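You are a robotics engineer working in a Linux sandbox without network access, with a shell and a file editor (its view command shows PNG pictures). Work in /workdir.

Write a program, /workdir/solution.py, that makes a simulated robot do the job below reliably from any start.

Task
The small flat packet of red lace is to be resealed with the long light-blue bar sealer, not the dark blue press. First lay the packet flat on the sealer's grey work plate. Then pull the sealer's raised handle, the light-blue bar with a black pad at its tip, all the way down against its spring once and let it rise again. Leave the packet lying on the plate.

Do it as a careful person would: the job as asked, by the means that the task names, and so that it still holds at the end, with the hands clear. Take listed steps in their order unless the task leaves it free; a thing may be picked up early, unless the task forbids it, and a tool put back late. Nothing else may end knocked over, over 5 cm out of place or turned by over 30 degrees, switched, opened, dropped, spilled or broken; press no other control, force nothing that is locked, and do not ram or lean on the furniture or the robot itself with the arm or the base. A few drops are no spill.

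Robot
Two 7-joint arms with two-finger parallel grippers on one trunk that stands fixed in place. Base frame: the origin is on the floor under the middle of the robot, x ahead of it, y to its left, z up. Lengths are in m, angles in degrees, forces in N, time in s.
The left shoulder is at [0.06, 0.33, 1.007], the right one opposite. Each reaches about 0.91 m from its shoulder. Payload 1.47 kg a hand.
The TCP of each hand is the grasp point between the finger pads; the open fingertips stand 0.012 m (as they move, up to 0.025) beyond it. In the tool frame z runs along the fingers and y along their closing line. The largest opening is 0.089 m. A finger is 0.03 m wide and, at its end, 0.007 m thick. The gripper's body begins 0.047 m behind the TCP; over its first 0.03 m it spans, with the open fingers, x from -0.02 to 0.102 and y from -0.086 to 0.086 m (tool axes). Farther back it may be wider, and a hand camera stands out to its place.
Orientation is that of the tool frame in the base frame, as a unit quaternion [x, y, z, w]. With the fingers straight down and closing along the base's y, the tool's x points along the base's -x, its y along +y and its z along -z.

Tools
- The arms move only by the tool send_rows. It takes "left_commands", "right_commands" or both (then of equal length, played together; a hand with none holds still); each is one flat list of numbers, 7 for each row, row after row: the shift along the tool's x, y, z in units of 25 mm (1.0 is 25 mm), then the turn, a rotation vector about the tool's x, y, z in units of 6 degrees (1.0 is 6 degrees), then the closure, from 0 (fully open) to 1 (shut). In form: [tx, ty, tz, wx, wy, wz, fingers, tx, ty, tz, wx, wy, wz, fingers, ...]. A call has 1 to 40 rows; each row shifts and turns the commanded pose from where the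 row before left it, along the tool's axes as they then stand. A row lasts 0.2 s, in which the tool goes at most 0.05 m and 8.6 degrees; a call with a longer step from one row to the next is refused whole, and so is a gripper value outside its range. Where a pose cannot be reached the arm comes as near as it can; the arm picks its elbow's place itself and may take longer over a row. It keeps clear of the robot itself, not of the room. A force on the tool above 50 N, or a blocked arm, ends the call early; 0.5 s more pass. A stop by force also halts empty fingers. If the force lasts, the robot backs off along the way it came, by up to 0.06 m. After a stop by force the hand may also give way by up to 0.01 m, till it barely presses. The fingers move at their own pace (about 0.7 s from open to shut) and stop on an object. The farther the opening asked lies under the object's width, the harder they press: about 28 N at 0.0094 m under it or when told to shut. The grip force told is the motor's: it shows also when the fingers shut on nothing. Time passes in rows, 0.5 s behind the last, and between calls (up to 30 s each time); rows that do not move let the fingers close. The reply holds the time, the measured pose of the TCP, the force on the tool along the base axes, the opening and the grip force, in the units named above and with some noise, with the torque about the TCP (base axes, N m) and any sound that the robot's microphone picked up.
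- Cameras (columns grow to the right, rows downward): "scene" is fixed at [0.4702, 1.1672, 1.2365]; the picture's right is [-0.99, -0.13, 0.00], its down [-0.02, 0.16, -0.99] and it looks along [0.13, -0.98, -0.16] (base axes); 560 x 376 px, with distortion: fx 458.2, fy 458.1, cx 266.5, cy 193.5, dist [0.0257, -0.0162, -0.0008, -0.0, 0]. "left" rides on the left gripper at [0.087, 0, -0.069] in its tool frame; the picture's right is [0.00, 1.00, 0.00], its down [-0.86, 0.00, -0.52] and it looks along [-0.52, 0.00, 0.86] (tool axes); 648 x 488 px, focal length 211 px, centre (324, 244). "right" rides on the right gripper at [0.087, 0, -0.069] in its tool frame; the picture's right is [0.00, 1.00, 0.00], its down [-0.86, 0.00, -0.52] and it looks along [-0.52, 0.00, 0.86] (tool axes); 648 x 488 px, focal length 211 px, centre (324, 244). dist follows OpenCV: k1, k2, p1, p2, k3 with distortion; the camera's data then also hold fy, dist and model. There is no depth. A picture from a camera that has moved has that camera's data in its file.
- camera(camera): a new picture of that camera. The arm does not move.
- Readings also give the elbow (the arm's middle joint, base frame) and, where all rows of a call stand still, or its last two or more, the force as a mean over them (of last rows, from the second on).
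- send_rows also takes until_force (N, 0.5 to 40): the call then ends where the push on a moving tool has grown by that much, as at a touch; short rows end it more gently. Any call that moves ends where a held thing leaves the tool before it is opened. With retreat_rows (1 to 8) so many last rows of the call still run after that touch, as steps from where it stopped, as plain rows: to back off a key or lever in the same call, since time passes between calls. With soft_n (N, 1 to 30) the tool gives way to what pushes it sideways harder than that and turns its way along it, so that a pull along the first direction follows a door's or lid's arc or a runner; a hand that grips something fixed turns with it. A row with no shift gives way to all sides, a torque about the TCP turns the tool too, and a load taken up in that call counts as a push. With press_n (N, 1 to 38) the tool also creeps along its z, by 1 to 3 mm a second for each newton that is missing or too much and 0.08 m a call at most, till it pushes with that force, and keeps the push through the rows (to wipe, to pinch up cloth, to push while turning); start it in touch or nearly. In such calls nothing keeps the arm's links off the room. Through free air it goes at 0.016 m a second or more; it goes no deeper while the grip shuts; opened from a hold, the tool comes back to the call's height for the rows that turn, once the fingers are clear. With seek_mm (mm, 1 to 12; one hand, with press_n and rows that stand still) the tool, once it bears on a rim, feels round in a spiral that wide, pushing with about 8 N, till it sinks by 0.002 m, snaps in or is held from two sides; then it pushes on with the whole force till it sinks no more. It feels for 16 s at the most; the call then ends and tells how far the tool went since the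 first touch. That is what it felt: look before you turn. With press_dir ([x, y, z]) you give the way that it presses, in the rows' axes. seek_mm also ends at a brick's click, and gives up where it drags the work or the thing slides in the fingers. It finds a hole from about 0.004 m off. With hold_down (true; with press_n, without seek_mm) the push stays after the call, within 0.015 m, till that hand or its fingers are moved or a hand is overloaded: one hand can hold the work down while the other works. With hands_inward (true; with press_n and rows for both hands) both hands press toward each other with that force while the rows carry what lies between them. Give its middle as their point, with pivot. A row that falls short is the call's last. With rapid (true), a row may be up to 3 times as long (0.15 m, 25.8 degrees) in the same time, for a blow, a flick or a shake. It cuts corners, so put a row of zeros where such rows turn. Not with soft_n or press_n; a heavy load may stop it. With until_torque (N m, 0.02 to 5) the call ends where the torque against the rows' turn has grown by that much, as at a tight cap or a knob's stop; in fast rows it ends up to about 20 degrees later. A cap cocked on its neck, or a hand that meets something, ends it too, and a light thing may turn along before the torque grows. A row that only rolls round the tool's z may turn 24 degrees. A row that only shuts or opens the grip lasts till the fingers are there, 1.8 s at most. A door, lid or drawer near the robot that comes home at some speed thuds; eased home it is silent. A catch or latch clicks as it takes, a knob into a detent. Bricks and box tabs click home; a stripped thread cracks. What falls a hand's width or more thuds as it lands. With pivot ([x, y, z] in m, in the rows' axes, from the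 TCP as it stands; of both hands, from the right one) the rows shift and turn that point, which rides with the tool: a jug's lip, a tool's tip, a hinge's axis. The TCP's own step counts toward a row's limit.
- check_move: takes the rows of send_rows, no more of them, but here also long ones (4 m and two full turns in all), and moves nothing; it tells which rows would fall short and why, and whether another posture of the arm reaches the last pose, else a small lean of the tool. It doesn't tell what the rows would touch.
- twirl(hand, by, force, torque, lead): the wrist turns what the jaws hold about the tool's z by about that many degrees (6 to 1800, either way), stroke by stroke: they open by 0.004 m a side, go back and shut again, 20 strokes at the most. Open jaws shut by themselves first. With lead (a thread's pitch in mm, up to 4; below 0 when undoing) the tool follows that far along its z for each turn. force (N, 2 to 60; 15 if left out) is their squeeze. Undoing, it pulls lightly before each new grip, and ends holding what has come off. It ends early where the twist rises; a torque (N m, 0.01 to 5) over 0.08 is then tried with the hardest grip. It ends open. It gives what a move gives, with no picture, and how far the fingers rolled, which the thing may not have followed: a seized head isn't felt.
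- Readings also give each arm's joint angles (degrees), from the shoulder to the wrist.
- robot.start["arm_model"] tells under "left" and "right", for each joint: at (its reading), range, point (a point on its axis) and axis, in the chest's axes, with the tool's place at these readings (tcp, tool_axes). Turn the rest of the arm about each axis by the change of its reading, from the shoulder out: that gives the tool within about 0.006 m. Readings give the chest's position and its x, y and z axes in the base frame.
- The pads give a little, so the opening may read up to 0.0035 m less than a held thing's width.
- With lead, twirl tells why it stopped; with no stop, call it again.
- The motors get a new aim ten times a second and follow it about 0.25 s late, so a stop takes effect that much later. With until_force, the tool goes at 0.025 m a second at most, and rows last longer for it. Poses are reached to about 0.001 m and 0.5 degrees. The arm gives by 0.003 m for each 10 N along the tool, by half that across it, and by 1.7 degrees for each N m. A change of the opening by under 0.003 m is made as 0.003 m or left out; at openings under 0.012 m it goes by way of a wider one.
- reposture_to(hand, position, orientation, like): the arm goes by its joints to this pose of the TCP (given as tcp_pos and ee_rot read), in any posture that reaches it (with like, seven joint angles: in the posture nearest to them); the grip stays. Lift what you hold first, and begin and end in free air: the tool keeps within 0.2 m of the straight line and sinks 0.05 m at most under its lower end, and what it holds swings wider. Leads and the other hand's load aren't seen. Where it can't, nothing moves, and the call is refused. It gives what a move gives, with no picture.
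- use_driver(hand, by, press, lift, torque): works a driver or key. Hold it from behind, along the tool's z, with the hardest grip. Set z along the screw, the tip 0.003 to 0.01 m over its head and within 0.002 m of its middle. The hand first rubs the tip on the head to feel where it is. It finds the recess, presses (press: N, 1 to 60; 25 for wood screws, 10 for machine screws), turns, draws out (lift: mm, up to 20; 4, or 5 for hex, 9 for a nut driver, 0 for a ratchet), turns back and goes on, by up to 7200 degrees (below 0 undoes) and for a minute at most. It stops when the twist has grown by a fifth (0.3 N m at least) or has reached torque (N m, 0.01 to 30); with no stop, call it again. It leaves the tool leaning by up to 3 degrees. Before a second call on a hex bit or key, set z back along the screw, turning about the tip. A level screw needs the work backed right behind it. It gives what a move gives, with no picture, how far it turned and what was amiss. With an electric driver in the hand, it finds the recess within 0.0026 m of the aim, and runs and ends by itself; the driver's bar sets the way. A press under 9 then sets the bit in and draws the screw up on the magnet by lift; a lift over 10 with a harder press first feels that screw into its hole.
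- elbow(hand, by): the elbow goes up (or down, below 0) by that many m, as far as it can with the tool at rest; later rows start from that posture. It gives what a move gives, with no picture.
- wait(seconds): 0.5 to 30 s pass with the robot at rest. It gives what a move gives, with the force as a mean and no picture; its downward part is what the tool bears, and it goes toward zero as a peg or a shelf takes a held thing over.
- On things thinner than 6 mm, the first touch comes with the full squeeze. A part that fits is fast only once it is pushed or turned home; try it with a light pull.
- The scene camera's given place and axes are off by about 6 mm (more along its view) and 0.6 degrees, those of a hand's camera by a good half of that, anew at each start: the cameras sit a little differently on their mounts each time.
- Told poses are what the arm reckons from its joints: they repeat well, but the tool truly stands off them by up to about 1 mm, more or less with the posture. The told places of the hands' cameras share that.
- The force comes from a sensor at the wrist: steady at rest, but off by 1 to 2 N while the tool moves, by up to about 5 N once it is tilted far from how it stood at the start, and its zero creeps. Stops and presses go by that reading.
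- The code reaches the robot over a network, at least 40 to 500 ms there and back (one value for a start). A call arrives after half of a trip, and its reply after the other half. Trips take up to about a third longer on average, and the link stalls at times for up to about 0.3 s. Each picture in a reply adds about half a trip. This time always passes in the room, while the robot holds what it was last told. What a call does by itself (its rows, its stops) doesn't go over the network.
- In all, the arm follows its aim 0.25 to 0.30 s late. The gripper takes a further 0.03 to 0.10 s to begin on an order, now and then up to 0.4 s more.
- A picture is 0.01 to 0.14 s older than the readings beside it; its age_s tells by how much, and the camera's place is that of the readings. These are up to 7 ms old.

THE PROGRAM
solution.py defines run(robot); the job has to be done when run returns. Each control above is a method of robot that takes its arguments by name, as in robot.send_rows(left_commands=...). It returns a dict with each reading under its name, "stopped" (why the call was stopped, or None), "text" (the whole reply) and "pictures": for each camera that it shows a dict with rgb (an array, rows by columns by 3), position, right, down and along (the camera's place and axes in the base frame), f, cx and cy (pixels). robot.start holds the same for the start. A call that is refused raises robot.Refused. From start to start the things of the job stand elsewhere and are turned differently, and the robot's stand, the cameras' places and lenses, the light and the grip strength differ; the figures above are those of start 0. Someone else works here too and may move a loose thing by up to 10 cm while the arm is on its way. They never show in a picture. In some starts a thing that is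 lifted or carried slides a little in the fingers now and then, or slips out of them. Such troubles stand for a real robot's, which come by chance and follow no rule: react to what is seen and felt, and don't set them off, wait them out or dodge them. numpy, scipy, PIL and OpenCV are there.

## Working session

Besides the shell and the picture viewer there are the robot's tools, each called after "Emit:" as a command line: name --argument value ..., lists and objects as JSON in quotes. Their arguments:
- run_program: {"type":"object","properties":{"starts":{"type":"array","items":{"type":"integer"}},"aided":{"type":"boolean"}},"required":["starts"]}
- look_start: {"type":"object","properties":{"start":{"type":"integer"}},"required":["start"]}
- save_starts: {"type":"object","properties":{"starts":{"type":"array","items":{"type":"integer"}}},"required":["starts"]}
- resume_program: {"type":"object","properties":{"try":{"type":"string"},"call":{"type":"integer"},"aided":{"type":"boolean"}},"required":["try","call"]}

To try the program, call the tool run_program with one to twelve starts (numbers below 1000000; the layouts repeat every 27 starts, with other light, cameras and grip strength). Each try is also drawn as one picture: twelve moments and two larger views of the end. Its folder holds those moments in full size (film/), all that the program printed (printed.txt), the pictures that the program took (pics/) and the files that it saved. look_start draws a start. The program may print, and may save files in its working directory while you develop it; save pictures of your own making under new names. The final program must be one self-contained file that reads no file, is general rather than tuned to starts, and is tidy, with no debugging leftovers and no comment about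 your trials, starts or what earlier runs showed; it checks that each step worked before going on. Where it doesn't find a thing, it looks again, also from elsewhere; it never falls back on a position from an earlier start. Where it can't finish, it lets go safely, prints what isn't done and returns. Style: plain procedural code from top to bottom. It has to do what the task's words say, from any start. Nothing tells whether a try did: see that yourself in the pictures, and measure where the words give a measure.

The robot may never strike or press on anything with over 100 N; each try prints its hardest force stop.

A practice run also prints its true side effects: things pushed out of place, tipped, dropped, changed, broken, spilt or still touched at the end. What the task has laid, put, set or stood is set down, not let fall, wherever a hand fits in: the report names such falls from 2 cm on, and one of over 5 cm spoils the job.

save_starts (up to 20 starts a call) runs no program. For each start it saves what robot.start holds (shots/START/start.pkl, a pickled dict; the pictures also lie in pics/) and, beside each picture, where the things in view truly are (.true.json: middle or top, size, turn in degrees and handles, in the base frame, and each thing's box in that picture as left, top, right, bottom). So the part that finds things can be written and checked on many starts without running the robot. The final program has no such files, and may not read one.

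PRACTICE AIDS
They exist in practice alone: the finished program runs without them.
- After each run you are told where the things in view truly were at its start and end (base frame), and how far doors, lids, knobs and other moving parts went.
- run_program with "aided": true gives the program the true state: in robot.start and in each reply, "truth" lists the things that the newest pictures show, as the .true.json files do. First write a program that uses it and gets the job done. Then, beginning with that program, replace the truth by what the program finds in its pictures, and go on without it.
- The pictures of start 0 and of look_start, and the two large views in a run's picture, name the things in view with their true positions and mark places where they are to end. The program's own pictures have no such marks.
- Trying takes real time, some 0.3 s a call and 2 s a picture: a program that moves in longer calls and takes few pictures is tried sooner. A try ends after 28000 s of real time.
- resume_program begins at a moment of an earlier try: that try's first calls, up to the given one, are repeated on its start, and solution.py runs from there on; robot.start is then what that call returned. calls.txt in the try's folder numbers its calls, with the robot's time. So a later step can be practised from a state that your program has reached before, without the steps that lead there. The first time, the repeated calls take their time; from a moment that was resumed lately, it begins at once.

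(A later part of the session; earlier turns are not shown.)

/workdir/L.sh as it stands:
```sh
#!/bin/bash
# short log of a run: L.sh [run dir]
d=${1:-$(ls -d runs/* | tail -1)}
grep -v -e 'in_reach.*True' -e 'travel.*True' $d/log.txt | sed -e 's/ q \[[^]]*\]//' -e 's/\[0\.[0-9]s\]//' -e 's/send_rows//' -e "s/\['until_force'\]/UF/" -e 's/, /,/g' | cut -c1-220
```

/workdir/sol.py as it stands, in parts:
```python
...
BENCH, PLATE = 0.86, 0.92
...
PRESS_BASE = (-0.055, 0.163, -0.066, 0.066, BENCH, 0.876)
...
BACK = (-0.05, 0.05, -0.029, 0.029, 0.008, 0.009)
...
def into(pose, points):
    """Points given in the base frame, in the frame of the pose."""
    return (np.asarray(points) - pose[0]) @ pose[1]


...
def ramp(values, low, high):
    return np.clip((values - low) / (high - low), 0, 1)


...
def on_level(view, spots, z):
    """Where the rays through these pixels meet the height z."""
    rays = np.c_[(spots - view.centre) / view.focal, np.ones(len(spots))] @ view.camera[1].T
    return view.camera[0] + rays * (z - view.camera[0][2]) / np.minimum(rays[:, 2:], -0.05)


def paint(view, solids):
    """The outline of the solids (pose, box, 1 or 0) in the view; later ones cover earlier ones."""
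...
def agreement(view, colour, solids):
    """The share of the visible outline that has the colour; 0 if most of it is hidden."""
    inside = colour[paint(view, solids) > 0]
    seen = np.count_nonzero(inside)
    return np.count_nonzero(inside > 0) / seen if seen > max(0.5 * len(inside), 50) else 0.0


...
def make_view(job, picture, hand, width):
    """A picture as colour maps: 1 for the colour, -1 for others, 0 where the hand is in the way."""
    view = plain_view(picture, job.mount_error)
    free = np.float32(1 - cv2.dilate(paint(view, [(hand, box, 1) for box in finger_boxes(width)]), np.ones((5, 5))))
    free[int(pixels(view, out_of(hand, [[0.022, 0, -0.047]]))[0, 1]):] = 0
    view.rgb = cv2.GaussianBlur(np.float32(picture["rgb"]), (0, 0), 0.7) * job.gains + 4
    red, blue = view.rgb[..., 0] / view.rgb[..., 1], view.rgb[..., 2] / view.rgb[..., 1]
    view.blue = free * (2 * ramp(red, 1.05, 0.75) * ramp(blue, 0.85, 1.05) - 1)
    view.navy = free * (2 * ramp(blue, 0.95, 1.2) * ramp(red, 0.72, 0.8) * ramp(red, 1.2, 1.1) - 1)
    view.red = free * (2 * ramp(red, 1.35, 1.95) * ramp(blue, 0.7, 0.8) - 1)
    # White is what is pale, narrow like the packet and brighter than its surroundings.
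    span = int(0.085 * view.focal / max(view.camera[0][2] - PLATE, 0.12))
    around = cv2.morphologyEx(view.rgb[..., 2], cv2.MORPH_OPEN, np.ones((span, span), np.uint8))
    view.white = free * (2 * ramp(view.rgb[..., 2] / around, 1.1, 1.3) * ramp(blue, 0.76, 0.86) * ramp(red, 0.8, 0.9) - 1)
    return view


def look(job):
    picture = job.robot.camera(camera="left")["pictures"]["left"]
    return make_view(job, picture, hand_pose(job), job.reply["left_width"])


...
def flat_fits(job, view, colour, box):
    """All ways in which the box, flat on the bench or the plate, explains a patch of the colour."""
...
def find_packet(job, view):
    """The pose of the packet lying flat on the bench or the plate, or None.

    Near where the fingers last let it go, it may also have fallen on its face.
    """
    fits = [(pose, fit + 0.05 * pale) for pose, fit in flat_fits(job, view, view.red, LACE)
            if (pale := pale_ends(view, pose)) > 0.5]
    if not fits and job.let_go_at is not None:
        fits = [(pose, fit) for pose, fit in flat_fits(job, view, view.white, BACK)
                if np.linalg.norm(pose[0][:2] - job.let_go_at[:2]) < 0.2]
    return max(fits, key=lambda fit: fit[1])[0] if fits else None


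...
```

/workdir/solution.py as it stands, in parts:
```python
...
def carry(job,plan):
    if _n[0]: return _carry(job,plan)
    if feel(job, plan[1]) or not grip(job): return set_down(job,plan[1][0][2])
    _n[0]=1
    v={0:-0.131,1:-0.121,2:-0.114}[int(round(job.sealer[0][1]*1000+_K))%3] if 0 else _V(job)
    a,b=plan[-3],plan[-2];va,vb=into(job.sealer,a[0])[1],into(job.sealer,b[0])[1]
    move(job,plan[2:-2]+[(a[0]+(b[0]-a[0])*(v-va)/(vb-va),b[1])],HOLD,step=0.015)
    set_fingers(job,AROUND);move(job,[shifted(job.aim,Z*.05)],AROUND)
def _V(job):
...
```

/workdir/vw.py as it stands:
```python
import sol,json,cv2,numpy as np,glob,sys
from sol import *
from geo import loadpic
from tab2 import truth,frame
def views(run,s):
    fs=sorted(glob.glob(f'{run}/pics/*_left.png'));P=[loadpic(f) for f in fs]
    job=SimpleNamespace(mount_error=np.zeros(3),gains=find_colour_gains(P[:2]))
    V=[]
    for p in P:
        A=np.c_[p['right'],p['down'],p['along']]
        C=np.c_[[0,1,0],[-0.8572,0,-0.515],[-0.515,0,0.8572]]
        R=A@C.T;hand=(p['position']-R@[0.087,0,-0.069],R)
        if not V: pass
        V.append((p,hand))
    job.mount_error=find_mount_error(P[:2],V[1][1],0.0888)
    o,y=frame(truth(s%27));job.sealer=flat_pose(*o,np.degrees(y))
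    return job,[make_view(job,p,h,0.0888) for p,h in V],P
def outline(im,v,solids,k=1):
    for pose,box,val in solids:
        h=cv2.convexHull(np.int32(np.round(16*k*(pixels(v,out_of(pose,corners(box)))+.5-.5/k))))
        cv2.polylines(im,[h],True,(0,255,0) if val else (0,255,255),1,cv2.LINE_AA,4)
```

```bash
cd /workdir && cat > t17.py <<'EOF'
from vw import *
def feat(job,v,p):
    m=paint(v,[(p,BACK,1)])>0
    c=np.median(v.rgb[m],axis=0)
    rgb=v.rgb.reshape(-1,3);red,blue=rgb[:,0]/rgb[:,1],rgb[:,2]/rgb[:,1]
    wood=(red>1.1)&(red<1.3)&(blue>.62)&(blue<.8)&(rgb[:,1]>60)
    w=np.median(rgb[wood,1]) if wood.any() else np.nan
    ring=(paint(v,[(p,(-.062,.062,-.042,.042,.008,.009),1)])>0)&~(paint(v,[(p,(-.055,.055,-.035,.035,.0,.009),1)])>0)
    return 'at %s g %.0f r %.2f b %.2f g/wood %.2f agree %.2f ring %.2f'%(np.round(into(job.sealer,p[0]),2),c[1],c[0]/c[1],c[2]/c[1],c[1]/w,agreement(v,v.white,[(p,BACK,1)]),(v.white[ring]>0).mean())
for run,s,idx in (('runs/016_start22',22,range(5,11)),('runs/016_start6',6,range(7,13))):
    job,V,P=views(run,s)
    for i in idx:
        for p,f in flat_fits(job,V[i],V[i].white,BACK): print(s,i,round(f,2),feat(job,V[i],p))
n=0
for run in sorted(glob.glob('runs/01[235]_*')):
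    job,V,P=views(run,int(run.split('start')[1]))
    for i,v in enumerate(V):
        for p,f in flat_fits(job,v,v.white,BACK):
            n+=1
            if agreement(v,v.white,[(p,BACK,1)])>0.8: print('false',run[5:],i,round(f,2),feat(job,v,p))
print(n)
EOF
python3 t17.py | cut -c1-150 | head -70
```

```text
22 5 0.91 at [-0.06 -0.18  0.86] g 214 r 1.01 b 0.95 g/wood 1.52 agree 1.00 ring 0.00
22 5 0.95 at [-0.11  0.32  0.86] g 76 r 1.03 b 0.97 g/wood 0.54 agree 0.95 ring 0.19
22 5 0.95 at [-0.11  0.32  0.86] g 76 r 1.02 b 0.97 g/wood 0.54 agree 0.95 ring 0.23
22 5 0.81 at [-0.   -0.43  0.86] g 87 r 1.05 b 0.96 g/wood 0.61 agree 0.91 ring 0.27
22 5 0.81 at [-0.34 -0.04  0.86] g 107 r 1.51 b 0.85 g/wood 0.76 agree 0.89 ring 0.03
22 6 0.82 at [-0.19  0.32  0.86] g 67 r 2.31 b 0.96 g/wood 0.48 agree 1.00 ring 0.06
22 6 0.82 at [-0.19  0.32  0.86] g 67 r 2.31 b 0.96 g/wood 0.48 agree 1.00 ring 0.06
22 6 0.94 at [-0.06 -0.18  0.86] g 218 r 1.00 b 0.97 g/wood 1.59 agree 1.00 ring 0.00
22 6 0.96 at [-0.11  0.32  0.86] g 69 r 1.03 b 0.97 g/wood 0.50 agree 0.97 ring 0.18
22 6 0.96 at [-0.11  0.32  0.86] g 69 r 1.03 b 0.97 g/wood 0.50 agree 0.97 ring 0.18
22 7 0.93 at [-0.06 -0.18  0.86] g 215 r 1.01 b 0.95 g/wood 1.42 agree 1.00 ring 0.00
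22 7 0.93 at [-0.06 -0.18  0.86] g 215 r 1.01 b 0.95 g/wood 1.42 agree 1.00 ring 0.00
22 7 0.88 at [-0.17  0.3   0.86] g 74 r 1.47 b 0.95 g/wood 0.49 agree 0.93 ring 0.08
22 7 0.84 at [-0.34 -0.77  0.86] g 159 r 1.32 b 0.94 g/wood 1.05 agree 0.89 ring 0.09
22 7 0.9 at [-0.55 -0.38  0.86] g 129 r 1.08 b 0.91 g/wood 0.85 agree 0.98 ring 0.07
22 7 0.9 at [-0.55 -0.38  0.86] g 129 r 1.08 b 0.91 g/wood 0.85 agree 0.98 ring 0.07
22 8 0.93 at [-0.06 -0.18  0.86] g 203 r 1.01 b 0.94 g/wood 1.56 agree 1.00 ring 0.03
22 8 0.82 at [-0.15  0.29  0.86] g 71 r 1.05 b 0.98 g/wood 0.55 agree 0.94 ring 0.17
22 9 0.93 at [-0.06 -0.17  0.86] g 226 r 1.00 b 0.96 g/wood 1.48 agree 1.00 ring 0.02
22 9 0.93 at [-0.06 -0.17  0.86] g 226 r 1.00 b 0.96 g/wood 1.48 agree 1.00 ring 0.02
22 9 0.82 at [-0.19  0.33  0.86] g 59 r 2.77 b 0.95 g/wood 0.39 agree 1.00 ring 0.05
22 9 0.82 at [-0.19  0.33  0.86] g 59 r 2.77 b 0.95 g/wood 0.39 agree 1.00 ring 0.05
22 9 0.96 at [-0.11  0.32  0.86] g 73 r 1.02 b 0.97 g/wood 0.48 agree 0.94 ring 0.08
22 9 0.96 at [-0.11  0.32  0.86] g 73 r 1.02 b 0.97 g/wood 0.48 agree 0.94 ring 0.08
22 10 0.92 at [-0.06 -0.18  0.86] g 185 r 1.02 b 0.93 g/wood 1.31 agree 1.00 ring 0.00
6 7 0.81 at [-0.19  0.33  0.86] g 86 r 2.29 b 0.96 g/wood 0.50 agree 1.00 ring 0.08
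6 7 0.93 at [-0.06 -0.16  0.86] g 259 r 1.00 b 1.01 g/wood 1.50 agree 1.00 ring 0.15
6 7 0.96 at [-0.11  0.32  0.86] g 88 r 1.03 b 0.96 g/wood 0.51 agree 1.00 ring 0.13
6 7 0.96 at [-0.11  0.32  0.86] g 88 r 1.03 b 0.96 g/wood 0.51 agree 1.00 ring 0.13
6 8 0.96 at [-0.06 -0.16  0.86] g 232 r 1.02 b 0.93 g/wood 1.42 agree 1.00 ring 0.00
6 8 0.86 at [-0.38  0.28  0.86] g 102 r 1.09 b 0.83 g/wood 0.62 agree 0.93 ring 0.16
6 8 0.87 at [-0.36  0.41  0.86] g 150 r 1.03 b 0.91 g/wood 0.92 agree 1.00 ring 0.28
6 9 0.94 at [-0.06 -0.16  0.86] g 231 r 1.02 b 0.93 g/wood 1.29 agree 1.00 ring 0.00
6 9 0.92 at [-0.19  0.31  0.86] g 100 r 1.92 b 0.97 g/wood 0.56 agree 0.97 ring 0.16
6 9 0.92 at [-0.19  0.31  0.86] g 100 r 1.92 b 0.97 g/wood 0.56 agree 0.97 ring 0.16
6 10 0.96 at [-0.06 -0.16  0.86] g 209 r 1.02 b 0.93 g/wood 1.41 agree 1.00 ring 0.04
6 10 0.84 at [-0.14  0.29  0.86] g 81 r 1.06 b 0.95 g/wood 0.55 agree 0.97 ring 0.31
6 11 0.81 at [-0.19  0.32  0.86] g 75 r 2.72 b 0.94 g/wood 0.40 agree 1.00 ring 0.12
6 11 0.97 at [-0.11  0.32  0.86] g 91 r 1.03 b 0.97 g/wood 0.48 agree 0.99 ring 0.15
6 11 0.97 at [-0.11  0.32  0.86] g 91 r 1.03 b 0.97 g/wood 0.48 agree 0.99 ring 0.15
6 12 0.93 at [-0.06 -0.16  0.86] g 192 r 1.02 b 0.93 g/wood 1.26 agree 1.00 ring 0.00
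6 12 0.93 at [-0.06 -0.16  0.86] g 192 r 1.02 b 0.93 g/wood 1.26 agree 1.00 ring 0.00
false 012_start22 0 0.92 at [-0.2   0.32  0.86] g 54 r 2.56 b 0.95 g/wood 0.43 agree 0.99 ring 0.04
false 012_start22 1 0.86 at [-0.19  0.33  0.86] g 64 r 2.32 b 0.96 g/wood 0.48 agree 1.00 ring 0.09
false 012_start22 1 0.94 at [-0.11  0.32  0.86] g 65 r 1.02 b 0.97 g/wood 0.49 agree 0.96 ring 0.16
false 012_start22 2 0.82 at [-0.36  0.4   0.86] g 150 r 1.00 b 0.96 g/wood 0.97 agree 1.00 ring 0.39
false 012_start22 2 0.83 at [-0.34 -0.04  0.86] g 118 r 1.50 b 0.85 g/wood 0.76 agree 0.89 ring 0.03
false 012_start22 3 0.87 at [-0.2  -0.27  0.86] g 72 r 2.40 b 0.98 g/wood 0.53 agree 0.84 ring 0.19
false 012_start22 3 0.9 at [-0.21 -0.54  0.86] g 183 r 1.13 b 0.82 g/wood 1.33 agree 0.85 ring 0.20
false 012_start22 3 0.9 at [-0.21 -0.54  0.86] g 183 r 1.13 b 0.82 g/wood 1.33 agree 0.85 ring 0.20
false 012_start22 4 0.91 at [-0.21 -0.5   0.86] g 156 r 1.13 b 0.84 g/wood 1.47 agree 0.85 ring 0.14
false 012_start22 4 0.89 at [-0.32 -0.04  0.86] g 207 r 0.98 b 0.99 g/wood 1.96 agree 0.97 ring 0.00
false 012_start22 5 0.83 at [-0.08 -0.37  0.86] g 195 r 1.12 b 0.82 g/wood 1.17 agree 0.83 ring 0.50
false 012_start22 6 0.95 at [-0.11  0.32  0.86] g 84 r 1.02 b 0.97 g/wood 0.51 agree 0.96 ring 0.22
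false 012_start22 6 0.95 at [-0.11  0.32  0.86] g 84 r 1.02 b 0.97 g/wood 0.51 agree 0.96 ring 0.22
false 012_start22 7 0.84 at [-0.19  0.32  0.86] g 77 r 2.26 b 0.97 g/wood 0.49 agree 1.00 ring 0.20
false 012_start22 7 0.84 at [-0.19  0.32  0.86] g 77 r 2.26 b 0.97 g/wood 0.49 agree 1.00 ring 0.20
false 012_start22 7 0.93 at [-0.11  0.32  0.86] g 79 r 1.02 b 0.97 g/wood 0.50 agree 0.91 ring 0.13
false 012_start22 7 0.92 at [-0.11  0.32  0.86] g 79 r 1.03 b 0.97 g/wood 0.50 agree 0.90 ring 0.12
false 012_start22 7 0.83 at [-0.33 -0.2   0.86] g 112 r 0.99 b 1.01 g/wood 0.72 agree 0.90 ring 0.05
false 013_start0 1 0.93 at [-0.12  0.32  0.86] g 63 r 1.03 b 0.96 g/wood 0.45 agree 0.92 ring 0.12
false 013_start0 1 0.93 at [-0.12  0.32  0.86] g 63 r 1.03 b 0.96 g/wood 0.45 agree 0.92 ring 0.12
false 013_start0 1 0.85 at [-0.19  0.33  0.86] g 63 r 2.28 b 0.97 g/wood 0.45 agree 0.89 ring 0.11
false 013_start0 2 0.85 at [-0.33 -0.07  0.86] g 109 r 1.48 b 0.88 g/wood 0.74 agree 0.95 ring 0.21
false 013_start0 3 0.84 at [-0.26 -0.23  0.86] g 65 r 2.45 b 0.97 g/wood 0.51 agree 0.95 ring 0.25
false 013_start0 3 0.87 at [-0.25 -0.5   0.86] g 206 r 1.10 b 0.83 g/wood 1.60 agree 0.81 ring 0.50
false 013_start0 3 0.95 at [-0.26 -0.51  0.86] g 208 r 1.10 b 0.83 g/wood 1.61 agree 0.90 ring 0.37
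false 013_start0 5 0.97 at [-0.33  0.35  0.86] g 157 r 1.04 b 0.88 g/wood 0.90 agree 0.97 ring 0.00
false 013_start0 6 0.83 at [-0.19  0.32  0.86] g 79 r 2.26 b 0.97 g/wood 0.49 agree 1.00 ring 0.17
false 013_start0 6 0.84 at [-0.19  0.33  0.86] g 80 r 2.26 b 0.97 g/wood 0.49 agree 1.00 ring 0.16Traceback (most recent call last):
  File "/workdir/t17.py", line 20, in <module>
    if agreement(v,v.white,[(p,BACK,1)])>0.8: print('false',run[5:],i,round(f,2),feat(job,v,p))
                                              ~~~~~^^^^^^^^^^^^^^^^^^^^^^^^^^^^^^^^^^^^^^^^^^^^
BrokenPipeError: [Errno 32] Broken pipe
```

```bash
cd /workdir && python3 - <<'EOF'
s=open('sol.py').read()
old=s[s.index("    # White is what is pale, narrow"):s.index("    return view\n\n\ndef look(job)")]
new='''    # White is what is colourless, narrow like the packet, and brighter than the bench and its own surroundings.
    light, span = view.rgb[..., 2], int(0.085 * view.focal / max(view.camera[0][2] - PLATE, 0.12))
    around = np.maximum(cv2.morphologyEx(light, cv2.MORPH_OPEN, np.ones((span, span), np.uint8)), 1.15 * np.median(light))
    colourless = ramp(blue, 0.78, 0.9) * ramp(red, 0.8, 0.9) * ramp(red, 1.16, 1.06)
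    view.white = free * (2 * ramp(light / around, 1.1, 1.3) * colourless - 1)
'''
s=s.replace(old,new)
open('sol.py','w').write(s)
EOF
sed -i 's/if agreement(v,v.white,\[(p,BACK,1)\])>0.8:/if into(job.sealer,p[0])[0]>-0.3 and -0.45<into(job.sealer,p[0])[1]<0.25:/' t17.py; python3 t17.py | cut -c1-150 | uniq | head -60
```

```text
22 5 0.98 at [-0.06 -0.18  0.86] g 214 r 1.01 b 0.95 g/wood 1.52 agree 1.00 ring 0.00
22 5 0.83 at [ 0.36 -0.57  0.86] g 186 r 1.04 b 0.89 g/wood 1.32 agree 0.96 ring 0.07
22 6 0.97 at [-0.06 -0.18  0.86] g 218 r 1.00 b 0.97 g/wood 1.59 agree 1.00 ring 0.00
22 7 0.97 at [-0.06 -0.18  0.86] g 215 r 1.01 b 0.95 g/wood 1.42 agree 1.00 ring 0.00
22 7 0.81 at [-0.21 -0.69  0.86] g 246 r 0.99 b 1.00 g/wood 1.62 agree 0.98 ring 0.26
22 7 0.82 at [-0.21 -0.69  0.86] g 246 r 0.99 b 1.00 g/wood 1.62 agree 0.99 ring 0.25
22 8 0.99 at [-0.06 -0.18  0.86] g 203 r 1.01 b 0.94 g/wood 1.57 agree 1.00 ring 0.00
22 8 0.95 at [-0.18 -0.69  0.86] g 253 r 0.99 b 1.01 g/wood 1.95 agree 0.96 ring 0.00
22 9 0.97 at [-0.07 -0.17  0.86] g 226 r 1.00 b 0.96 g/wood 1.48 agree 1.00 ring 0.00
22 10 0.99 at [-0.06 -0.18  0.86] g 185 r 1.02 b 0.93 g/wood 1.31 agree 0.99 ring 0.00
6 7 0.98 at [-0.06 -0.16  0.86] g 259 r 1.00 b 1.01 g/wood 1.50 agree 1.00 ring 0.02
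6 8 0.99 at [-0.06 -0.16  0.86] g 233 r 1.02 b 0.93 g/wood 1.42 agree 1.00 ring 0.00
6 8 0.81 at [-0.4  -0.67  0.86] g 202 r 1.00 b 0.99 g/wood 1.23 agree 0.00 ring 0.05
6 9 0.98 at [-0.06 -0.16  0.86] g 232 r 1.02 b 0.93 g/wood 1.29 agree 1.00 ring 0.00
6 9 0.88 at [-0.21 -0.69  0.86] g 259 r 1.00 b 1.02 g/wood 1.44 agree 0.99 ring 0.14
6 10 0.99 at [-0.06 -0.16  0.86] g 209 r 1.02 b 0.93 g/wood 1.41 agree 0.99 ring 0.01
6 10 0.93 at [-0.18 -0.69  0.86] g 259 r 1.00 b 1.02 g/wood 1.75 agree 0.93 ring 0.00
6 10 0.91 at [-0.18 -0.69  0.86] g 259 r 1.00 b 1.02 g/wood 1.75 agree 0.91 ring 0.00
6 11 0.81 at [-0.06 -0.16  0.86] g 259 r 1.00 b 0.97 g/wood 1.37 agree 0.85 ring 0.00
6 11 0.87 at [-0.36 -0.6   0.86] g 257 r 1.00 b 1.02 g/wood 1.36 agree 0.90 ring 0.02
6 11 0.9 at [-0.38 -0.61  0.86] g 258 r 1.00 b 1.02 g/wood 1.37 agree 0.93 ring 0.00
6 12 0.99 at [-0.06 -0.16  0.86] g 192 r 1.02 b 0.93 g/wood 1.26 agree 0.99 ring 0.00
false 013_start1 3 0.93 at [ 0.34 -0.18  0.86] g 169 r 1.05 b 0.88 g/wood 1.35 agree 0.98 ring 0.33
false 015_start29 4 0.93 at [-0.02 -0.44  0.86] g 137 r 1.00 b 1.03 g/wood 1.16 agree 0.95 ring 0.04
false 015_start30 2 0.8 at [ 0.35 -0.32  0.86] g 193 r 1.03 b 0.88 g/wood 1.25 agree 0.96 ring 0.44
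false 015_start41 2 0.83 at [ 0.35 -0.32  0.86] g 167 r 1.05 b 0.87 g/wood 1.23 agree 0.98 ring 0.45
false 015_start41 3 0.81 at [ 0.35 -0.32  0.86] g 164 r 1.05 b 0.88 g/wood 1.23 agree 0.99 ring 0.44
false 015_start41 4 0.84 at [-0.02 -0.42  0.86] g 151 r 0.99 b 1.02 g/wood 1.40 agree 0.89 ring 0.00
false 015_start41 4 0.84 at [-0.02 -0.42  0.86] g 151 r 0.99 b 1.01 g/wood 1.40 agree 0.87 ring 0.00
47
```

```bash
cd /workdir && python3 - <<'EOF'
s=open('sol.py').read()
old='''                if np.linalg.norm(pose[0][:2] - job.let_go_at[:2]) < 0.2]
'''
new='''                if np.linalg.norm(pose[0][:2] - job.let_go_at[:2]) < 0.2
                and np.linalg.norm(into(job.press, pose[0])[:2]) > PRESS_BASE[3]]
'''
assert old in s
s=s.replace(old,new)
open('sol.py','w').write(s)
EOF
sed -i 's/^    set_fingers(job,AROUND);move/    set_fingers(job,AROUND);job.let_go_at=job.aim[0];move/' drop.txt; cat sol.py dbg.txt drop.txt > solution.py
```

```text
(no output)
```

Emit:
run_program --starts '[22,6,0]' --aided true

```text
start 22: the program ran to its end; ended at 129 s after 87 calls; force stops 0; side effects: none; picture: runs/017_start22/film.png
truly, at the start (base frame, m): lace pack middle [0.297, 0.236, 0.865], turned 97.0 degrees; sealer jaw top [0.468, 0.51, 0.92], turned -87.0 degrees; impulse sealer bar middle [0.532, 0.532, 0.99], turned to -0.0 degrees (shut 0.0, open 18.0); hot foil press lever middle [0.528, 0.097, 1.234], turned to -0.0 degrees (shut 0.0, open 62.0); hot foil press ram middle [0.5, 0.096, 1.0], slid to -0.0 (shut -0.002, open 0.058); leather tag middle [0.318, 0.046, 0.862], turned -77.0 degrees; leather tag middle [0.313, 0.136, 0.862], turned -82.0 degrees; hot foil press power switch middle [0.546, -0.009, 0.937],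 slid to 0.0 (shut 0.0, open 0.016); taped kraft box middle [0.257, 0.443, 0.875], turned -83.0 degrees; embossing folder middle [0.378, -0.271, 0.909], turned to -0.0 degrees (shut 0.0, open 80.0); embossing roller sliding bed middle [0.385, -0.271, 0.897], slid to 0.0 (shut 0.0, open 0.285)
truly, at the end (base frame, m): lace pack middle [0.439, 0.471, 0.924], turned -87.0 degrees; sealer jaw top [0.468, 0.51, 0.92], turned -87.0 degrees; impulse sealer bar middle [0.532, 0.532, 0.99], turned to -0.0 degrees (shut 0.0, open 18.0); taped kraft box middle [0.257, 0.443, 0.875], turned -83.0 degrees; impulse sealer timer dial middle [0.491, 0.361, 0.9], turned to 0.0 degrees (shut 0.0, open 120.0); taped kraft box middle [0.25, 0.568, 0.875], turned -79.0 degrees; impulse sealer middle [0.474, 0.495, 0.912], turned -87.0 degrees; embossing folder middle [0.378, -0.271, 0.909], turned to -0.0 degrees (shut 0.0, open 80.0); embossing roller sliding bed middle [0.385, -0.271, 0.897], slid to 0.0 (shut 0.0, open 0.285); embossing roller crank middle [0.533, -0.423, 1.003], turned to 0.0 degrees (shut 0.0, open 360.0); rubber stamp middle [0.243, 0.703, 0.899], turned -97.0 degrees; embossing roller roller middle [0.525, -0.264, 0.936], turned to 0.0 degrees (shut 0.0, open 360.0); hot foil press ram middle [0.5, 0.096, 1.0], slid to -0.0 (shut -0.002, open 0.058); leather tag middle [0.313, 0.136, 0.862], turned -82.0 degrees; hot foil press lever middle [0.528, 0.097, 1.234], turned to -0.0 degrees (shut 0.0, open 62.0); impulse sealer cord middle [0.69, 0.48, 0.882]
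truly, parts that move: impulse sealer bar turns from 0 (shut) to 18 (open) degrees: -0 at the start, -0 to 18 on the way, -0 at the end; hot foil press lever turns from 0 (shut) to 62 (open) degrees: -0 at the start, -0 to -0 on the way, -0 at the end; hot foil press ram slides from -2 (shut) to 58 (open) mm: -0 at the start, -0 to -0 on the way, -0 at the end; hot foil press power switch slides from 0 (shut) to 16 (open) mm: 0 at the start, 0 to 0 on the way, 0 at the end; embossing folder turns from 0 (shut) to 80 (open) degrees: -0 at the start, -0 to -0 on the way, -0 at the end; embossing roller sliding bed slides from 0 (shut) to 285 (open) mm: 0 at the start, 0 to 0 on the way, 0 at the end; embossing roller crank turns from 0 (shut) to 360 (open) degrees: 0 at the start, 0 to 0 on the way, 0 at the end; embossing roller roller turns from 0 (shut) to 360 (open) degrees: 0 at the start, 0 to 0 on the way, 0 at the end
['Done: the packet lies on the plate; the handle went down once and is up again.']

start 6: the program ran to its end; ended at 156 s after 113 calls; force stops 0; side effects: none; picture: runs/017_start6/film.png
truly, at the start (base frame, m): lace pack middle [0.31, 0.323, 0.865], turned -125.0 degrees; sealer jaw top [0.577, 0.478, 0.92], turned -94.0 degrees; impulse sealer bar middle [0.643, 0.492, 0.99], turned to -0.0 degrees (shut 0.0, open 18.0); hot foil press lever middle [0.584, 0.062, 1.234], turned to -0.0 degrees (shut 0.0, open 62.0); hot foil press ram middle [0.556, 0.064, 1.0], slid to -0.0 (shut -0.002, open 0.058); leather tag middle [0.369, 0.037, 0.862], turned -84.0 degrees; taped kraft box middle [0.359, 0.439, 0.875], turned -90.0 degrees; leather tag middle [0.376, 0.127, 0.862], turned -89.0 degrees; hot foil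 press power switch middle [0.588, -0.046, 0.937], slid to 0.0 (shut 0.0, open 0.016); taped kraft box middle [0.368, 0.564, 0.875], turned -86.0 degrees; embossing folder middle [0.388, -0.285, 0.909], turned to -0.0 degrees (shut 0.0, open 80.0); impulse sealer timer dial middle [0.581, 0.327, 0.9], turned to 0.0 degrees (shut 0.0, open 120.0); embossing roller sliding bed middle [0.395, -0.286, 0.897], slid to 0.0 (shut 0.0, open 0.285); impulse sealer middle [0.581, 0.463, 0.912], turned -94.0 degrees
truly, at the end (base frame, m): lace pack middle [0.503, 0.322, 0.865], turned 86.0 degrees; sealer jaw top [0.577, 0.478, 0.92], turned -94.0 degrees; impulse sealer bar middle [0.643, 0.492, 0.99], turned to -0.0 degrees (shut 0.0, open 18.0); taped kraft box middle [0.359, 0.439, 0.875], turned -90.0 degrees; impulse sealer timer dial middle [0.581, 0.327, 0.9], turned to 0.0 degrees (shut 0.0, open 120.0); taped kraft box middle [0.368, 0.564, 0.875], turned -86.0 degrees; impulse sealer middle [0.581, 0.463, 0.912], turned -94.0 degrees; embossing folder middle [0.388, -0.285, 0.909], turned to -0.0 degrees (shut 0.0, open 80.0); embossing roller sliding bed middle [0.395, -0.286, 0.897], slid to 0.0 (shut 0.0, open 0.285); embossing roller crank middle [0.523, -0.455, 1.003], turned to 0.0 degrees (shut 0.0, open 360.0); rubber stamp middle [0.378, 0.698, 0.899], turned -104.0 degrees; embossing roller roller middle [0.535, -0.296, 0.936], turned to 0.0 degrees (shut 0.0, open 360.0); hot foil press ram middle [0.556, 0.064, 1.0], slid to -0.0 (shut -0.002, open 0.058); leather tag middle [0.376, 0.127, 0.862], turned -89.0 degrees; hot foil press lever middle [0.584, 0.062, 1.234], turned to -0.0 degrees (shut 0.0, open 62.0); impulse sealer cord middle [0.793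, 0.421, 0.882]
truly, parts that move: impulse sealer bar turns from 0 (shut) to 18 (open) degrees: -0 at the start, -0 to -0 on the way, -0 at the end; hot foil press lever turns from 0 (shut) to 62 (open) degrees: -0 at the start, -0 to -0 on the way, -0 at the end; hot foil press ram slides from -2 (shut) to 58 (open) mm: -0 at the start, -0 to -0 on the way, -0 at the end; hot foil press power switch slides from 0 (shut) to 16 (open) mm: 0 at the start, 0 to 0 on the way, 0 at the end; embossing folder turns from 0 (shut) to 80 (open) degrees: -0 at the start, -0 to -0 on the way, -0 at the end; impulse sealer timer dial turns from 0 (shut) to 120 (open) degrees: 0 at the start, 0 to 0 on the way, 0 at the end; embossing roller sliding bed slides from 0 (shut) to 285 (open) mm: 0 at the start, 0 to 0 on the way, 0 at the end; embossing roller crank turns from 0 (shut) to 360 (open) degrees: 0 at the start, 0 to 0 on the way, 0 at the end
['Not done: laying the packet on the plate, pulling the handle down and letting it rise (the packet would not come to lie on the plate).']

start 0: the program ran to its end; ended at 171 s after 113 calls; force stops 0; side effects: none; picture: runs/017_start0/film.png
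truly, at the start (base frame, m): lace pack middle [0.453, 0.266, 0.865], turned -92.0 degrees; sealer jaw top [0.712, 0.477, 0.92], turned -95.0 degrees; impulse sealer bar middle [0.779, 0.49, 0.99], turned to -0.0 degrees (shut 0.0, open 18.0); leather tag middle [0.497, 0.039, 0.862], turned -85.0 degrees; hot foil press lever middle [0.713, 0.06, 1.234], turned to -0.0 degrees (shut 0.0, open 62.0); leather tag middle [0.506, 0.129, 0.862], turned -90.0 degrees; hot foil press ram middle [0.685, 0.063, 1.0], slid to -0.0 (shut -0.002, open 0.058)
truly, at the end (base frame, m): 
truly, parts that move: impulse sealer bar turns from 0 (shut) to 18 (open) degrees: -0 at the start, -0 to -0 on the way, -0 at the end; hot foil press lever turns from 0 (shut) to 62 (open) degrees: -0 at the start, -0 to -0 on the way, -0 at the end; hot foil press ram slides from -2 (shut) to 58 (open) mm: -0 at the start, -0 to -0 on the way, -0 at the end; embossing folder turns from 0 (shut) to 80 (open) degrees: -0 at the start, -0 to -0 on the way, -0 at the end; embossing roller sliding bed slides from 0 (shut) to 285 (open) mm: 0 at the start, 0 to 0 on the way, 0 at the end; embossing roller crank turns from 0 (shut) to 360 (open) degrees: 0 at the start, 0 to 0 on the way, 0 at the end; impulse sealer timer dial turns from 0 (shut) to 120 (open) degrees: 0 at the start, 0 to 0 on the way, 0 at the end; hot foil press power switch slides from 0 (shut) to 16 (open) mm: 0 at the start, 0 to 0 on the way, 0 at the end
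['Not done: laying the packet on the plate, pulling the handle down and letting it rise (the packet would not come to lie on the plate).']
```

```bash
cd /workdir && ./L.sh runs/017_start6 | sed -n 22,70p | cut -c1-200; echo; ./L.sh runs/017_start0 | sed -n 22,70p | cut -c1-200
```

```text
t 30.6  n=1  p [0.5075,0.3633,0.9619] F [0.0,0.1,0.2] w 0.0787 g 0   
t 31.8  n=3  p [0.5076,0.3636,1.0123] F [-0.1,0.1,0.2] w 0.0787 g 0   
t 33.8  n=7  p [0.4437,0.4415,1.1209] F [0.1,-0.2,0.0] w 0.0787 g 0   
t 34.8  n=1  p [0.4438,0.4413,1.1209] F [-0.1,-0.1,0.4] w 0.0887 g 0   
  find_packet at [-0.06,-0.163,0.86] yaw 0 TRUE [-0.062,-0.163,0.865] tilt 180 yaw 86.0 err [2.0,-1.0,0.0] -0.8
  plan_carry None
  plan_slide ('yaw -4 lean 14 roll 15',[[-0.052,-0.164,0.899],[-0.1,-0.25,0.899]])
t 36.8  n=1  p [0.4438,0.4413,1.1209] F [0.0,0.0,0.3] w 0.0000 g 21   
t 39.6  n=11  p [0.5134,0.3197,0.9443] F [-0.3,0.1,0.4] w 0.0000 g 21   
  find_packet None TRUE [-0.062,-0.163,0.865] tilt 180 yaw 86.0
t 42.6  n=11  p [0.4311,0.2808,1.1603] F [0.0,0.1,0.1] w 0.0000 g 20   
t 44.0  n=1  p [0.4312,0.2808,1.1601] F [0.0,0.1,0.2] w 0.0883 g 0   
  find_packet at [-0.061,-0.163,0.86] yaw 0 TRUE [-0.062,-0.163,0.865] tilt 180 yaw 86.0 err [1.0,-0.0,0.0] -0.6
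  plan_carry None
  plan_slide ('yaw -4 lean 14 roll 15',[[-0.052,-0.163,0.899],[-0.1,-0.25,0.899]])
t 46.1  n=1  p [0.4312,0.2808,1.1601] F [0.1,0.0,0.3] w 0.0000 g 21   
t 48.9  n=11  p [0.5124,0.3211,0.944] F [-0.2,-0.2,0.5] w 0.0000 g 21   
  find_packet None TRUE [-0.062,-0.163,0.865] tilt 180 yaw 86.0
t 51.9  n=11  p [0.4308,0.2803,1.1605] F [0.3,-0.2,0.2] w 0.0000 g 22   
t 53.3  n=1  p [0.4307,0.2808,1.1604] F [-0.1,-0.1,0.2] w 0.0887 g 0   
  find_packet at [-0.058,-0.163,0.86] yaw 0 TRUE [-0.062,-0.163,0.865] tilt 180 yaw 86.0 err [3.0,-0.0,0.0] -1.0
  plan_carry None
  plan_slide ('yaw -4 lean 14 roll 15',[[-0.05,-0.163,0.899],[-0.1,-0.25,0.899]])
t 55.4  n=1  p [0.4307,0.2808,1.1603] F [-0.1,-0.1,0.2] w 0.0000 g 21   
t 58.2  n=11  p [0.5145,0.3196,0.9428] F [-0.5,-0.1,0.2] w 0.0000 g 21   
  find_packet None TRUE [-0.062,-0.163,0.865] tilt 180 yaw 86.0
t 61.2  n=11  p [0.4295,0.28,1.1601] F [-0.2,-0.1,0.0] w 0.0000 g 21   
t 62.6  n=1  p [0.4295,0.28,1.16] F [-0.5,-0.1,0.1] w 0.0883 g 0   
  find_packet at [-0.059,-0.163,0.86] yaw 0 TRUE [-0.062,-0.163,0.865] tilt 180 yaw 86.0 err [3.0,-0.0,0.0] -0.7
  plan_carry None
  plan_slide ('yaw -4 lean 14 roll 15',[[-0.05,-0.163,0.899],[-0.1,-0.25,0.899]])
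t 64.7  n=1  p [0.4295,0.28,1.16] F [-0.3,-0.1,0.1] w 0.0000 g 19   
t 67.5  n=11  p [0.5134,0.3199,0.9435] F [0.0,-0.4,0.6] w 0.0000 g 19   
  find_packet None TRUE [-0.062,-0.163,0.865] tilt 180 yaw 86.0
t 70.5  n=11  p [0.4308,0.2816,1.1612] F [0.0,0.0,0.6] w 0.0000 g 19   
t 71.9  n=1  p [0.4308,0.2816,1.1612] F [-0.1,0.0,0.5] w 0.0887 g 0   
  find_packet at [-0.058,-0.163,0.86] yaw -0 TRUE [-0.062,-0.163,0.865] tilt 180 yaw 86.0 err [3.0,-0.0,0.0] -1.1
  plan_carry None
  plan_slide ('yaw -4 lean 14 roll 15',[[-0.05,-0.163,0.899],[-0.1,-0.25,0.899]])
t 74.0  n=1  p [0.4308,0.2816,1.1611] F [-0.1,0.1,0.5] w 0.0000 g 21   
t 76.8  n=11  p [0.5138,0.3203,0.9434] F [-0.2,0.0,0.6] w 0.0000 g 21   
  find_packet None TRUE [-0.062,-0.163,0.865] tilt 180 yaw 86.0
t 79.7  n=11  p [0.4307,0.2804,1.1598] F [0.0,0.1,0.0] w 0.0000 g 21   
t 81.4  n=1  p [0.4308,0.2805,1.1597] F [0.0,0.0,0.1] w 0.0887 g 0   
  find_packet at [-0.058,-0.163,0.86] yaw 0 TRUE [-0.062,-0.163,0.865] tilt 180 yaw 86.0 err [4.0,-1.0,0.0] -1.0
  plan_carry None
  plan_slide ('yaw -4 lean 14 roll 15',[[-0.05,-0.164,0.899],[-0.1,-0.25,0.899]])
t 83.5  n=1  p [0.4308,0.2805,1.1597] F [-0.1,0.2,0.1] w 0.0000 g 21   
t 86.3  n=11  p [0.5147,0.3198,0.9435] F [-0.2,0.0,0.1] w 0.0000 g 21   

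t 32.3  n=1  p [0.6427,0.3654,0.9613] F [0.1,0.0,0.1] w 0.0792 g 0   
t 33.6  n=3  p [0.6427,0.3655,1.0112] F [0.3,-0.1,0.1] w 0.0795 g 0   
t 35.8  n=7  p [0.5765,0.4374,1.1199] F [0.0,-0.6,1.3] w 0.0795 g 0   
t 36.9  n=1  p [0.5764,0.4374,1.1198] F [0.0,-0.6,1.4] w 0.0888 g 0   
  find_packet at [-0.056,-0.171,0.86] yaw -0 err [-2.0,-56.0,-77.0] 0.1
  plan_carry None
  plan_slide ('yaw -4 lean 14 roll 15',[[-0.048,-0.171,0.899],[-0.1,-0.25,0.899]])
t 39.7  n=1  p [0.5764,0.4374,1.1198] F [-0.1,-0.6,1.3] w 0.0000 g 23   
t 42.9  n=11  p [0.6469,0.3103,0.9442] F [-0.3,-0.9,0.7] w 0.0000 g 22   
  find_packet None TRUE [-0.059,-0.115,0.943] tilt 0 yaw -96.0
t 46.1  n=11  p [0.5621,0.2794,1.1597] F [-0.2,-0.6,1.0] w 0.0000 g 23   
t 47.6  n=1  p [0.5619,0.2794,1.1598] F [-0.2,-0.5,1.1] w 0.0888 g 0   
  find_packet at [-0.058,-0.17,0.86] yaw 1 err [-4.0,-55.0,-77.0] 0.9
  plan_carry None
  plan_slide ('yaw -4 lean 14 roll 15',[[-0.05,-0.17,0.899],[-0.1,-0.25,0.899]])
t 50.2  n=1  p [0.5619,0.2794,1.1598] F [-0.2,-0.5,1.0] w 0.0000 g 22   
t 53.2  n=11  p [0.6444,0.3118,0.9446] F [-0.4,-0.9,0.4] w 0.0000 g 23   
  find_packet None TRUE [-0.059,-0.115,0.943] tilt 0 yaw -96.0
t 56.4  n=11  p [0.5602,0.2786,1.1597] F [-0.3,-0.8,1.3] w 0.0000 g 23   
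t 58.0  n=1  p [0.5603,0.2786,1.1595] F [-0.5,-0.8,1.1] w 0.0888 g 0   
  find_packet at [-0.058,-0.17,0.86] yaw -0 err [-5.0,-55.0,-77.0] 0.3
  plan_carry None
  plan_slide ('yaw -4 lean 14 roll 15',[[-0.05,-0.17,0.899],[-0.1,-0.25,0.899]])
t 60.4  n=1  p [0.5603,0.2786,1.1595] F [-0.3,-0.9,1.4] w 0.0000 g 23   
t 63.4  n=11  p [0.6443,0.312,0.9437] F [-0.4,-0.9,0.8] w 0.0000 g 23   
  find_packet None TRUE [-0.059,-0.115,0.943] tilt 0 yaw -96.0
t 66.7  n=11  p [0.5606,0.2794,1.1598] F [-0.2,-0.7,1.2] w 0.0000 g 23   
t 68.2  n=1  p [0.5605,0.2794,1.1601] F [0.0,-0.8,1.3] w 0.0888 g 0   
  find_packet at [-0.058,-0.17,0.86] yaw 0 err [-4.0,-55.0,-77.0] 0.7
  plan_carry None
  plan_slide ('yaw -4 lean 14 roll 15',[[-0.05,-0.17,0.899],[-0.1,-0.25,0.899]])
t 70.8  n=1  p [0.5605,0.2794,1.1601] F [-0.3,-0.5,1.2] w 0.0000 g 22   
t 73.7  n=11  p [0.6445,0.3103,0.9436] F [-0.6,-1.0,0.5] w 0.0000 g 23   
  find_packet None TRUE [-0.059,-0.115,0.943] tilt 0 yaw -96.0
t 77.0  n=11  p [0.5606,0.2784,1.1605] F [-0.1,-0.5,1.2] w 0.0000 g 23   
t 78.5  n=1  p [0.5608,0.2778,1.1605] F [-0.4,-0.5,1.3] w 0.0888 g 0   
  find_packet at [-0.057,-0.17,0.86] yaw 1 err [-3.0,-55.0,-77.0] 1.5
  plan_carry None
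  plan_slide ('yaw -4 lean 14 roll 15',[[-0.049,-0.17,0.899],[-0.1,-0.25,0.899]])
t 81.0  n=1  p [0.5608,0.2778,1.1605] F [-0.4,-0.7,1.3] w 0.0000 g 23   
t 83.9  n=11  p [0.6464,0.3095,0.9437] F [-0.2,-0.9,0.7] w 0.0000 g 23   
  find_packet None TRUE [-0.059,-0.115,0.943] tilt 0 yaw -96.0
t 87.2  n=11  p [0.5622,0.2789,1.1607] F [0.0,-0.2,1.2] w 0.0000 g 23   
t 88.8  n=1  p [0.562,0.2788,1.1605] F [-0.3,-0.3,1.3] w 0.0888 g 0   
  find_packet at [-0.059,-0.17,0.86] yaw -0 err [-5.0,-55.0,-77.0] 0.1
  plan_carry None
  plan_slide ('yaw -4 lean 14 roll 15',[[-0.051,-0.171,0.899],[-0.1,-0.25,0.899]])
t 91.3  n=1  p [0.562,0.2787,1.1604] F [-0.3,-0.3,1.3] w 0.0000 g 23   
t 94.3  n=11  p [0.6438,0.3108,0.9438] F [-0.3,-0.9,0.8] w 0.0000 g 23   
```

```bash
cd /workdir && ls runs/017_start6/pics | head -20 | tr '\n' ' '; cat > t18.py <<'EOF'
from vw import *
ims=[]
for run,s in (('runs/017_start6',6),('runs/017_start0',0)):
    job,V,P=views(run,s)
    i=[k for k,v in enumerate(V) if v.camera[0][2]<1.05 and k>4][1]
    v=make_view(job,P[i],(lambda p:(lambda R:(p['position']-R@[0.087,0,-0.069],R))(np.c_[p['right'],p['down'],p['along']]@np.c_[[0,1,0],[-0.8572,0,-0.515],[-0.515,0,0.8572]].T))(P[i]),0.0)
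    print(i,v.camera[0],flat_fits(job,v,v.white,BACK))
    ims.append(np.hstack([P[i]['rgb'][...,::-1],cv2.cvtColor(np.uint8((v.white+1)*127),cv2.COLOR_GRAY2BGR)]))
cv2.imwrite('view/a.png',np.vstack(ims))
EOF
python3 t18.py
```

```text
000_left.json 000_left.png 000_right.json 000_right.png 000_scene.json 000_scene.png 005_left.json 005_left.png 007_left.json 007_left.png 009_left.json 009_left.png 014_left.json 014_left.png 029_left.json 029_left.png 033_left.json 033_left.png 037_left.json 037_left.png 8 [0.57588455 0.29001315 1.03064445] []
8 [0.7118774  0.28029055 1.0339832 ] []
```

View /workdir/view/a.png

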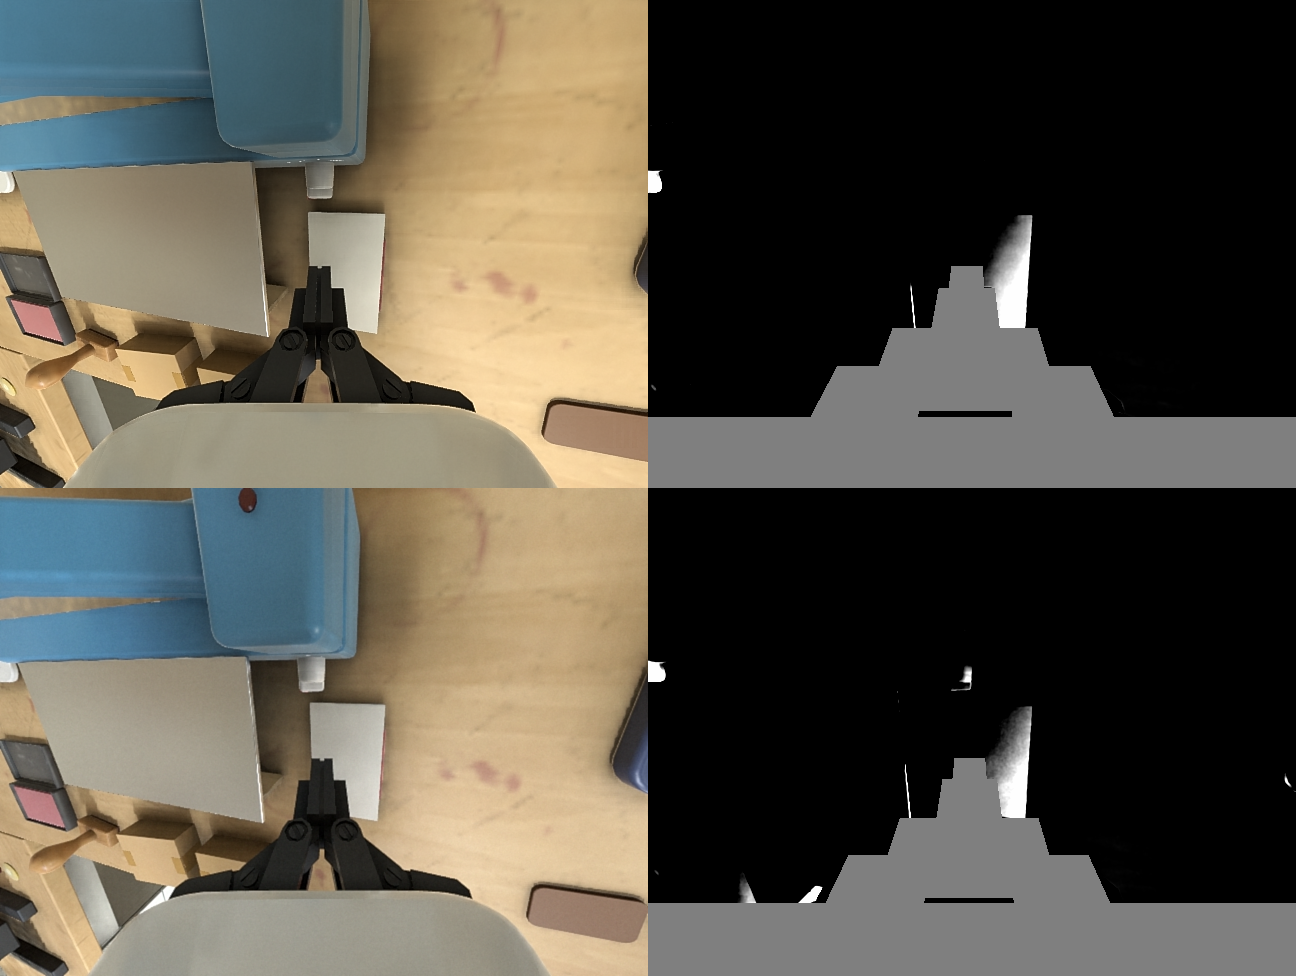

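```bash
cd /workdir && sed -i 's/1.15 \* np.median(light))/0.8 * np.median(light))/' sol.py && python3 t18.py && python3 t17.py | cut -c1-150 | uniq | grep false | head -40
```

```text
8 [0.57588455 0.29001315 1.03064445] [((array([0.50537155, 0.32208996, 0.86      ]), array([[-0.99777223, -0.06671267,  0.        ],
       [ 0.06671267, -0.99777223,  0.        ],
       [ 0.        ,  0.        ,  1.        ]])), np.float32(0.99027884)), ((array([0.26161343, 0.78727943, 0.86      ]), array([[ 0.99392583,  0.11005201,  0.        ],
       [-0.11005201,  0.99392583,  0.        ],
       [ 0.        ,  0.        ,  1.        ]])), np.float32(0.92166)), ((array([0.26161343, 0.78727943, 0.86      ]), array([[-0.99392583, -0.11005201,  0.        ],
       [ 0.11005201, -0.99392583,  0.        ],
       [ 0.        ,  0.        ,  1.        ]])), np.float32(0.92166))]
8 [0.7118774  0.28029055 1.0339832 ] [((array([0.637895  , 0.31315618, 0.86      ]), array([[-0.99671828, -0.08094853,  0.        ],
       [ 0.08094853, -0.99671828,  0.        ],
       [ 0.        ,  0.        ,  1.        ]])), np.float32(0.98780584))]
false 013_start1 3 0.86 at [ 0.33 -0.19  0.86] g 165 r 1.05 b 0.88 g/wood 1.31 agree 1.00 ring 0.60
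false 013_start21 2 0.93 at [ 0.35 -0.06  0.86] g 156 r 1.05 b 0.86 g/wood 0.95 agree 0.92 ring 0.15
false 013_start21 8 0.9 at [-0.03 -0.4   0.86] g 96 r 0.92 b 1.27 g/wood 0.78 agree 0.91 ring 0.00
false 013_start21 8 0.81 at [-0.01 -0.38  0.86] g 94 r 0.90 b 1.27 g/wood 0.77 agree 0.91 ring 0.10
false 015_start29 2 0.9 at [ 0.36 -0.05  0.86] g 143 r 1.06 b 0.85 g/wood 1.02 agree 0.90 ring 0.17
false 015_start29 3 0.93 at [ 0.36 -0.05  0.86] g 156 r 1.06 b 0.85 g/wood 1.06 agree 0.94 ring 0.09
false 015_start29 5 0.93 at [ 0.36 -0.06  0.86] g 147 r 1.06 b 0.86 g/wood 1.07 agree 0.97 ring 0.07
false 015_start29 7 0.85 at [ 0.36 -0.05  0.86] g 150 r 1.06 b 0.85 g/wood 1.04 agree 0.93 ring 0.35
false 015_start29 8 0.8 at [-0.08  0.01  0.86] g 155 r 1.05 b 0.89 g/wood 1.12 agree 0.99 ring 0.29
false 015_start29 8 0.84 at [-0.1   0.03  0.86] g 156 r 1.05 b 0.89 g/wood 1.13 agree 1.00 ring 0.20
false 015_start29 9 0.94 at [ 0.36 -0.05  0.86] g 146 r 1.06 b 0.85 g/wood 1.02 agree 0.89 ring 0.02
false 015_start30 3 0.88 at [ 0.35 -0.06  0.86] g 134 r 1.05 b 0.85 g/wood 0.94 agree 0.92 ring 0.07
false 015_start37 2 0.88 at [ 0.35 -0.06  0.86] g 145 r 1.05 b 0.85 g/wood 0.99 agree 0.96 ring 0.29
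false 015_start37 4 0.84 at [-0.01 -0.41  0.86] g 111 r 1.04 b 1.04 g/wood 0.88 agree 0.95 ring 0.02
false 015_start37 4 0.84 at [-0.01 -0.41  0.86] g 111 r 1.04 b 1.04 g/wood 0.88 agree 0.93 ring 0.02
false 015_start37 8 0.91 at [-0.02 -0.45  0.86] g 157 r 1.01 b 1.00 g/wood 0.98 agree 1.00 ring 0.28
false 015_start39 5 0.86 at [ 0.35 -0.06  0.86] g 155 r 1.05 b 0.86 g/wood 1.04 agree 0.91 ring 0.30
false 015_start39 7 0.87 at [ 0.35 -0.06  0.86] g 151 r 1.05 b 0.85 g/wood 1.05 agree 0.89 ring 0.28
false 015_start39 8 0.98 at [0.05 0.06 0.86] g 159 r 1.02 b 0.89 g/wood 0.97 agree 0.00 ring 0.01
false 015_start39 8 0.83 at [0.03 0.04 0.86] g 155 r 1.03 b 0.88 g/wood 0.94 agree 0.00 ring 0.05
false 015_start41 0 0.83 at [-0.05  0.04  0.92] g 105 r 1.06 b 0.87 g/wood 0.86 agree 0.94 ring 0.21
false 015_start41 4 0.86 at [-0.02 -0.42  0.86] g 151 r 0.99 b 1.01 g/wood 1.39 agree 0.90 ring 0.05
```

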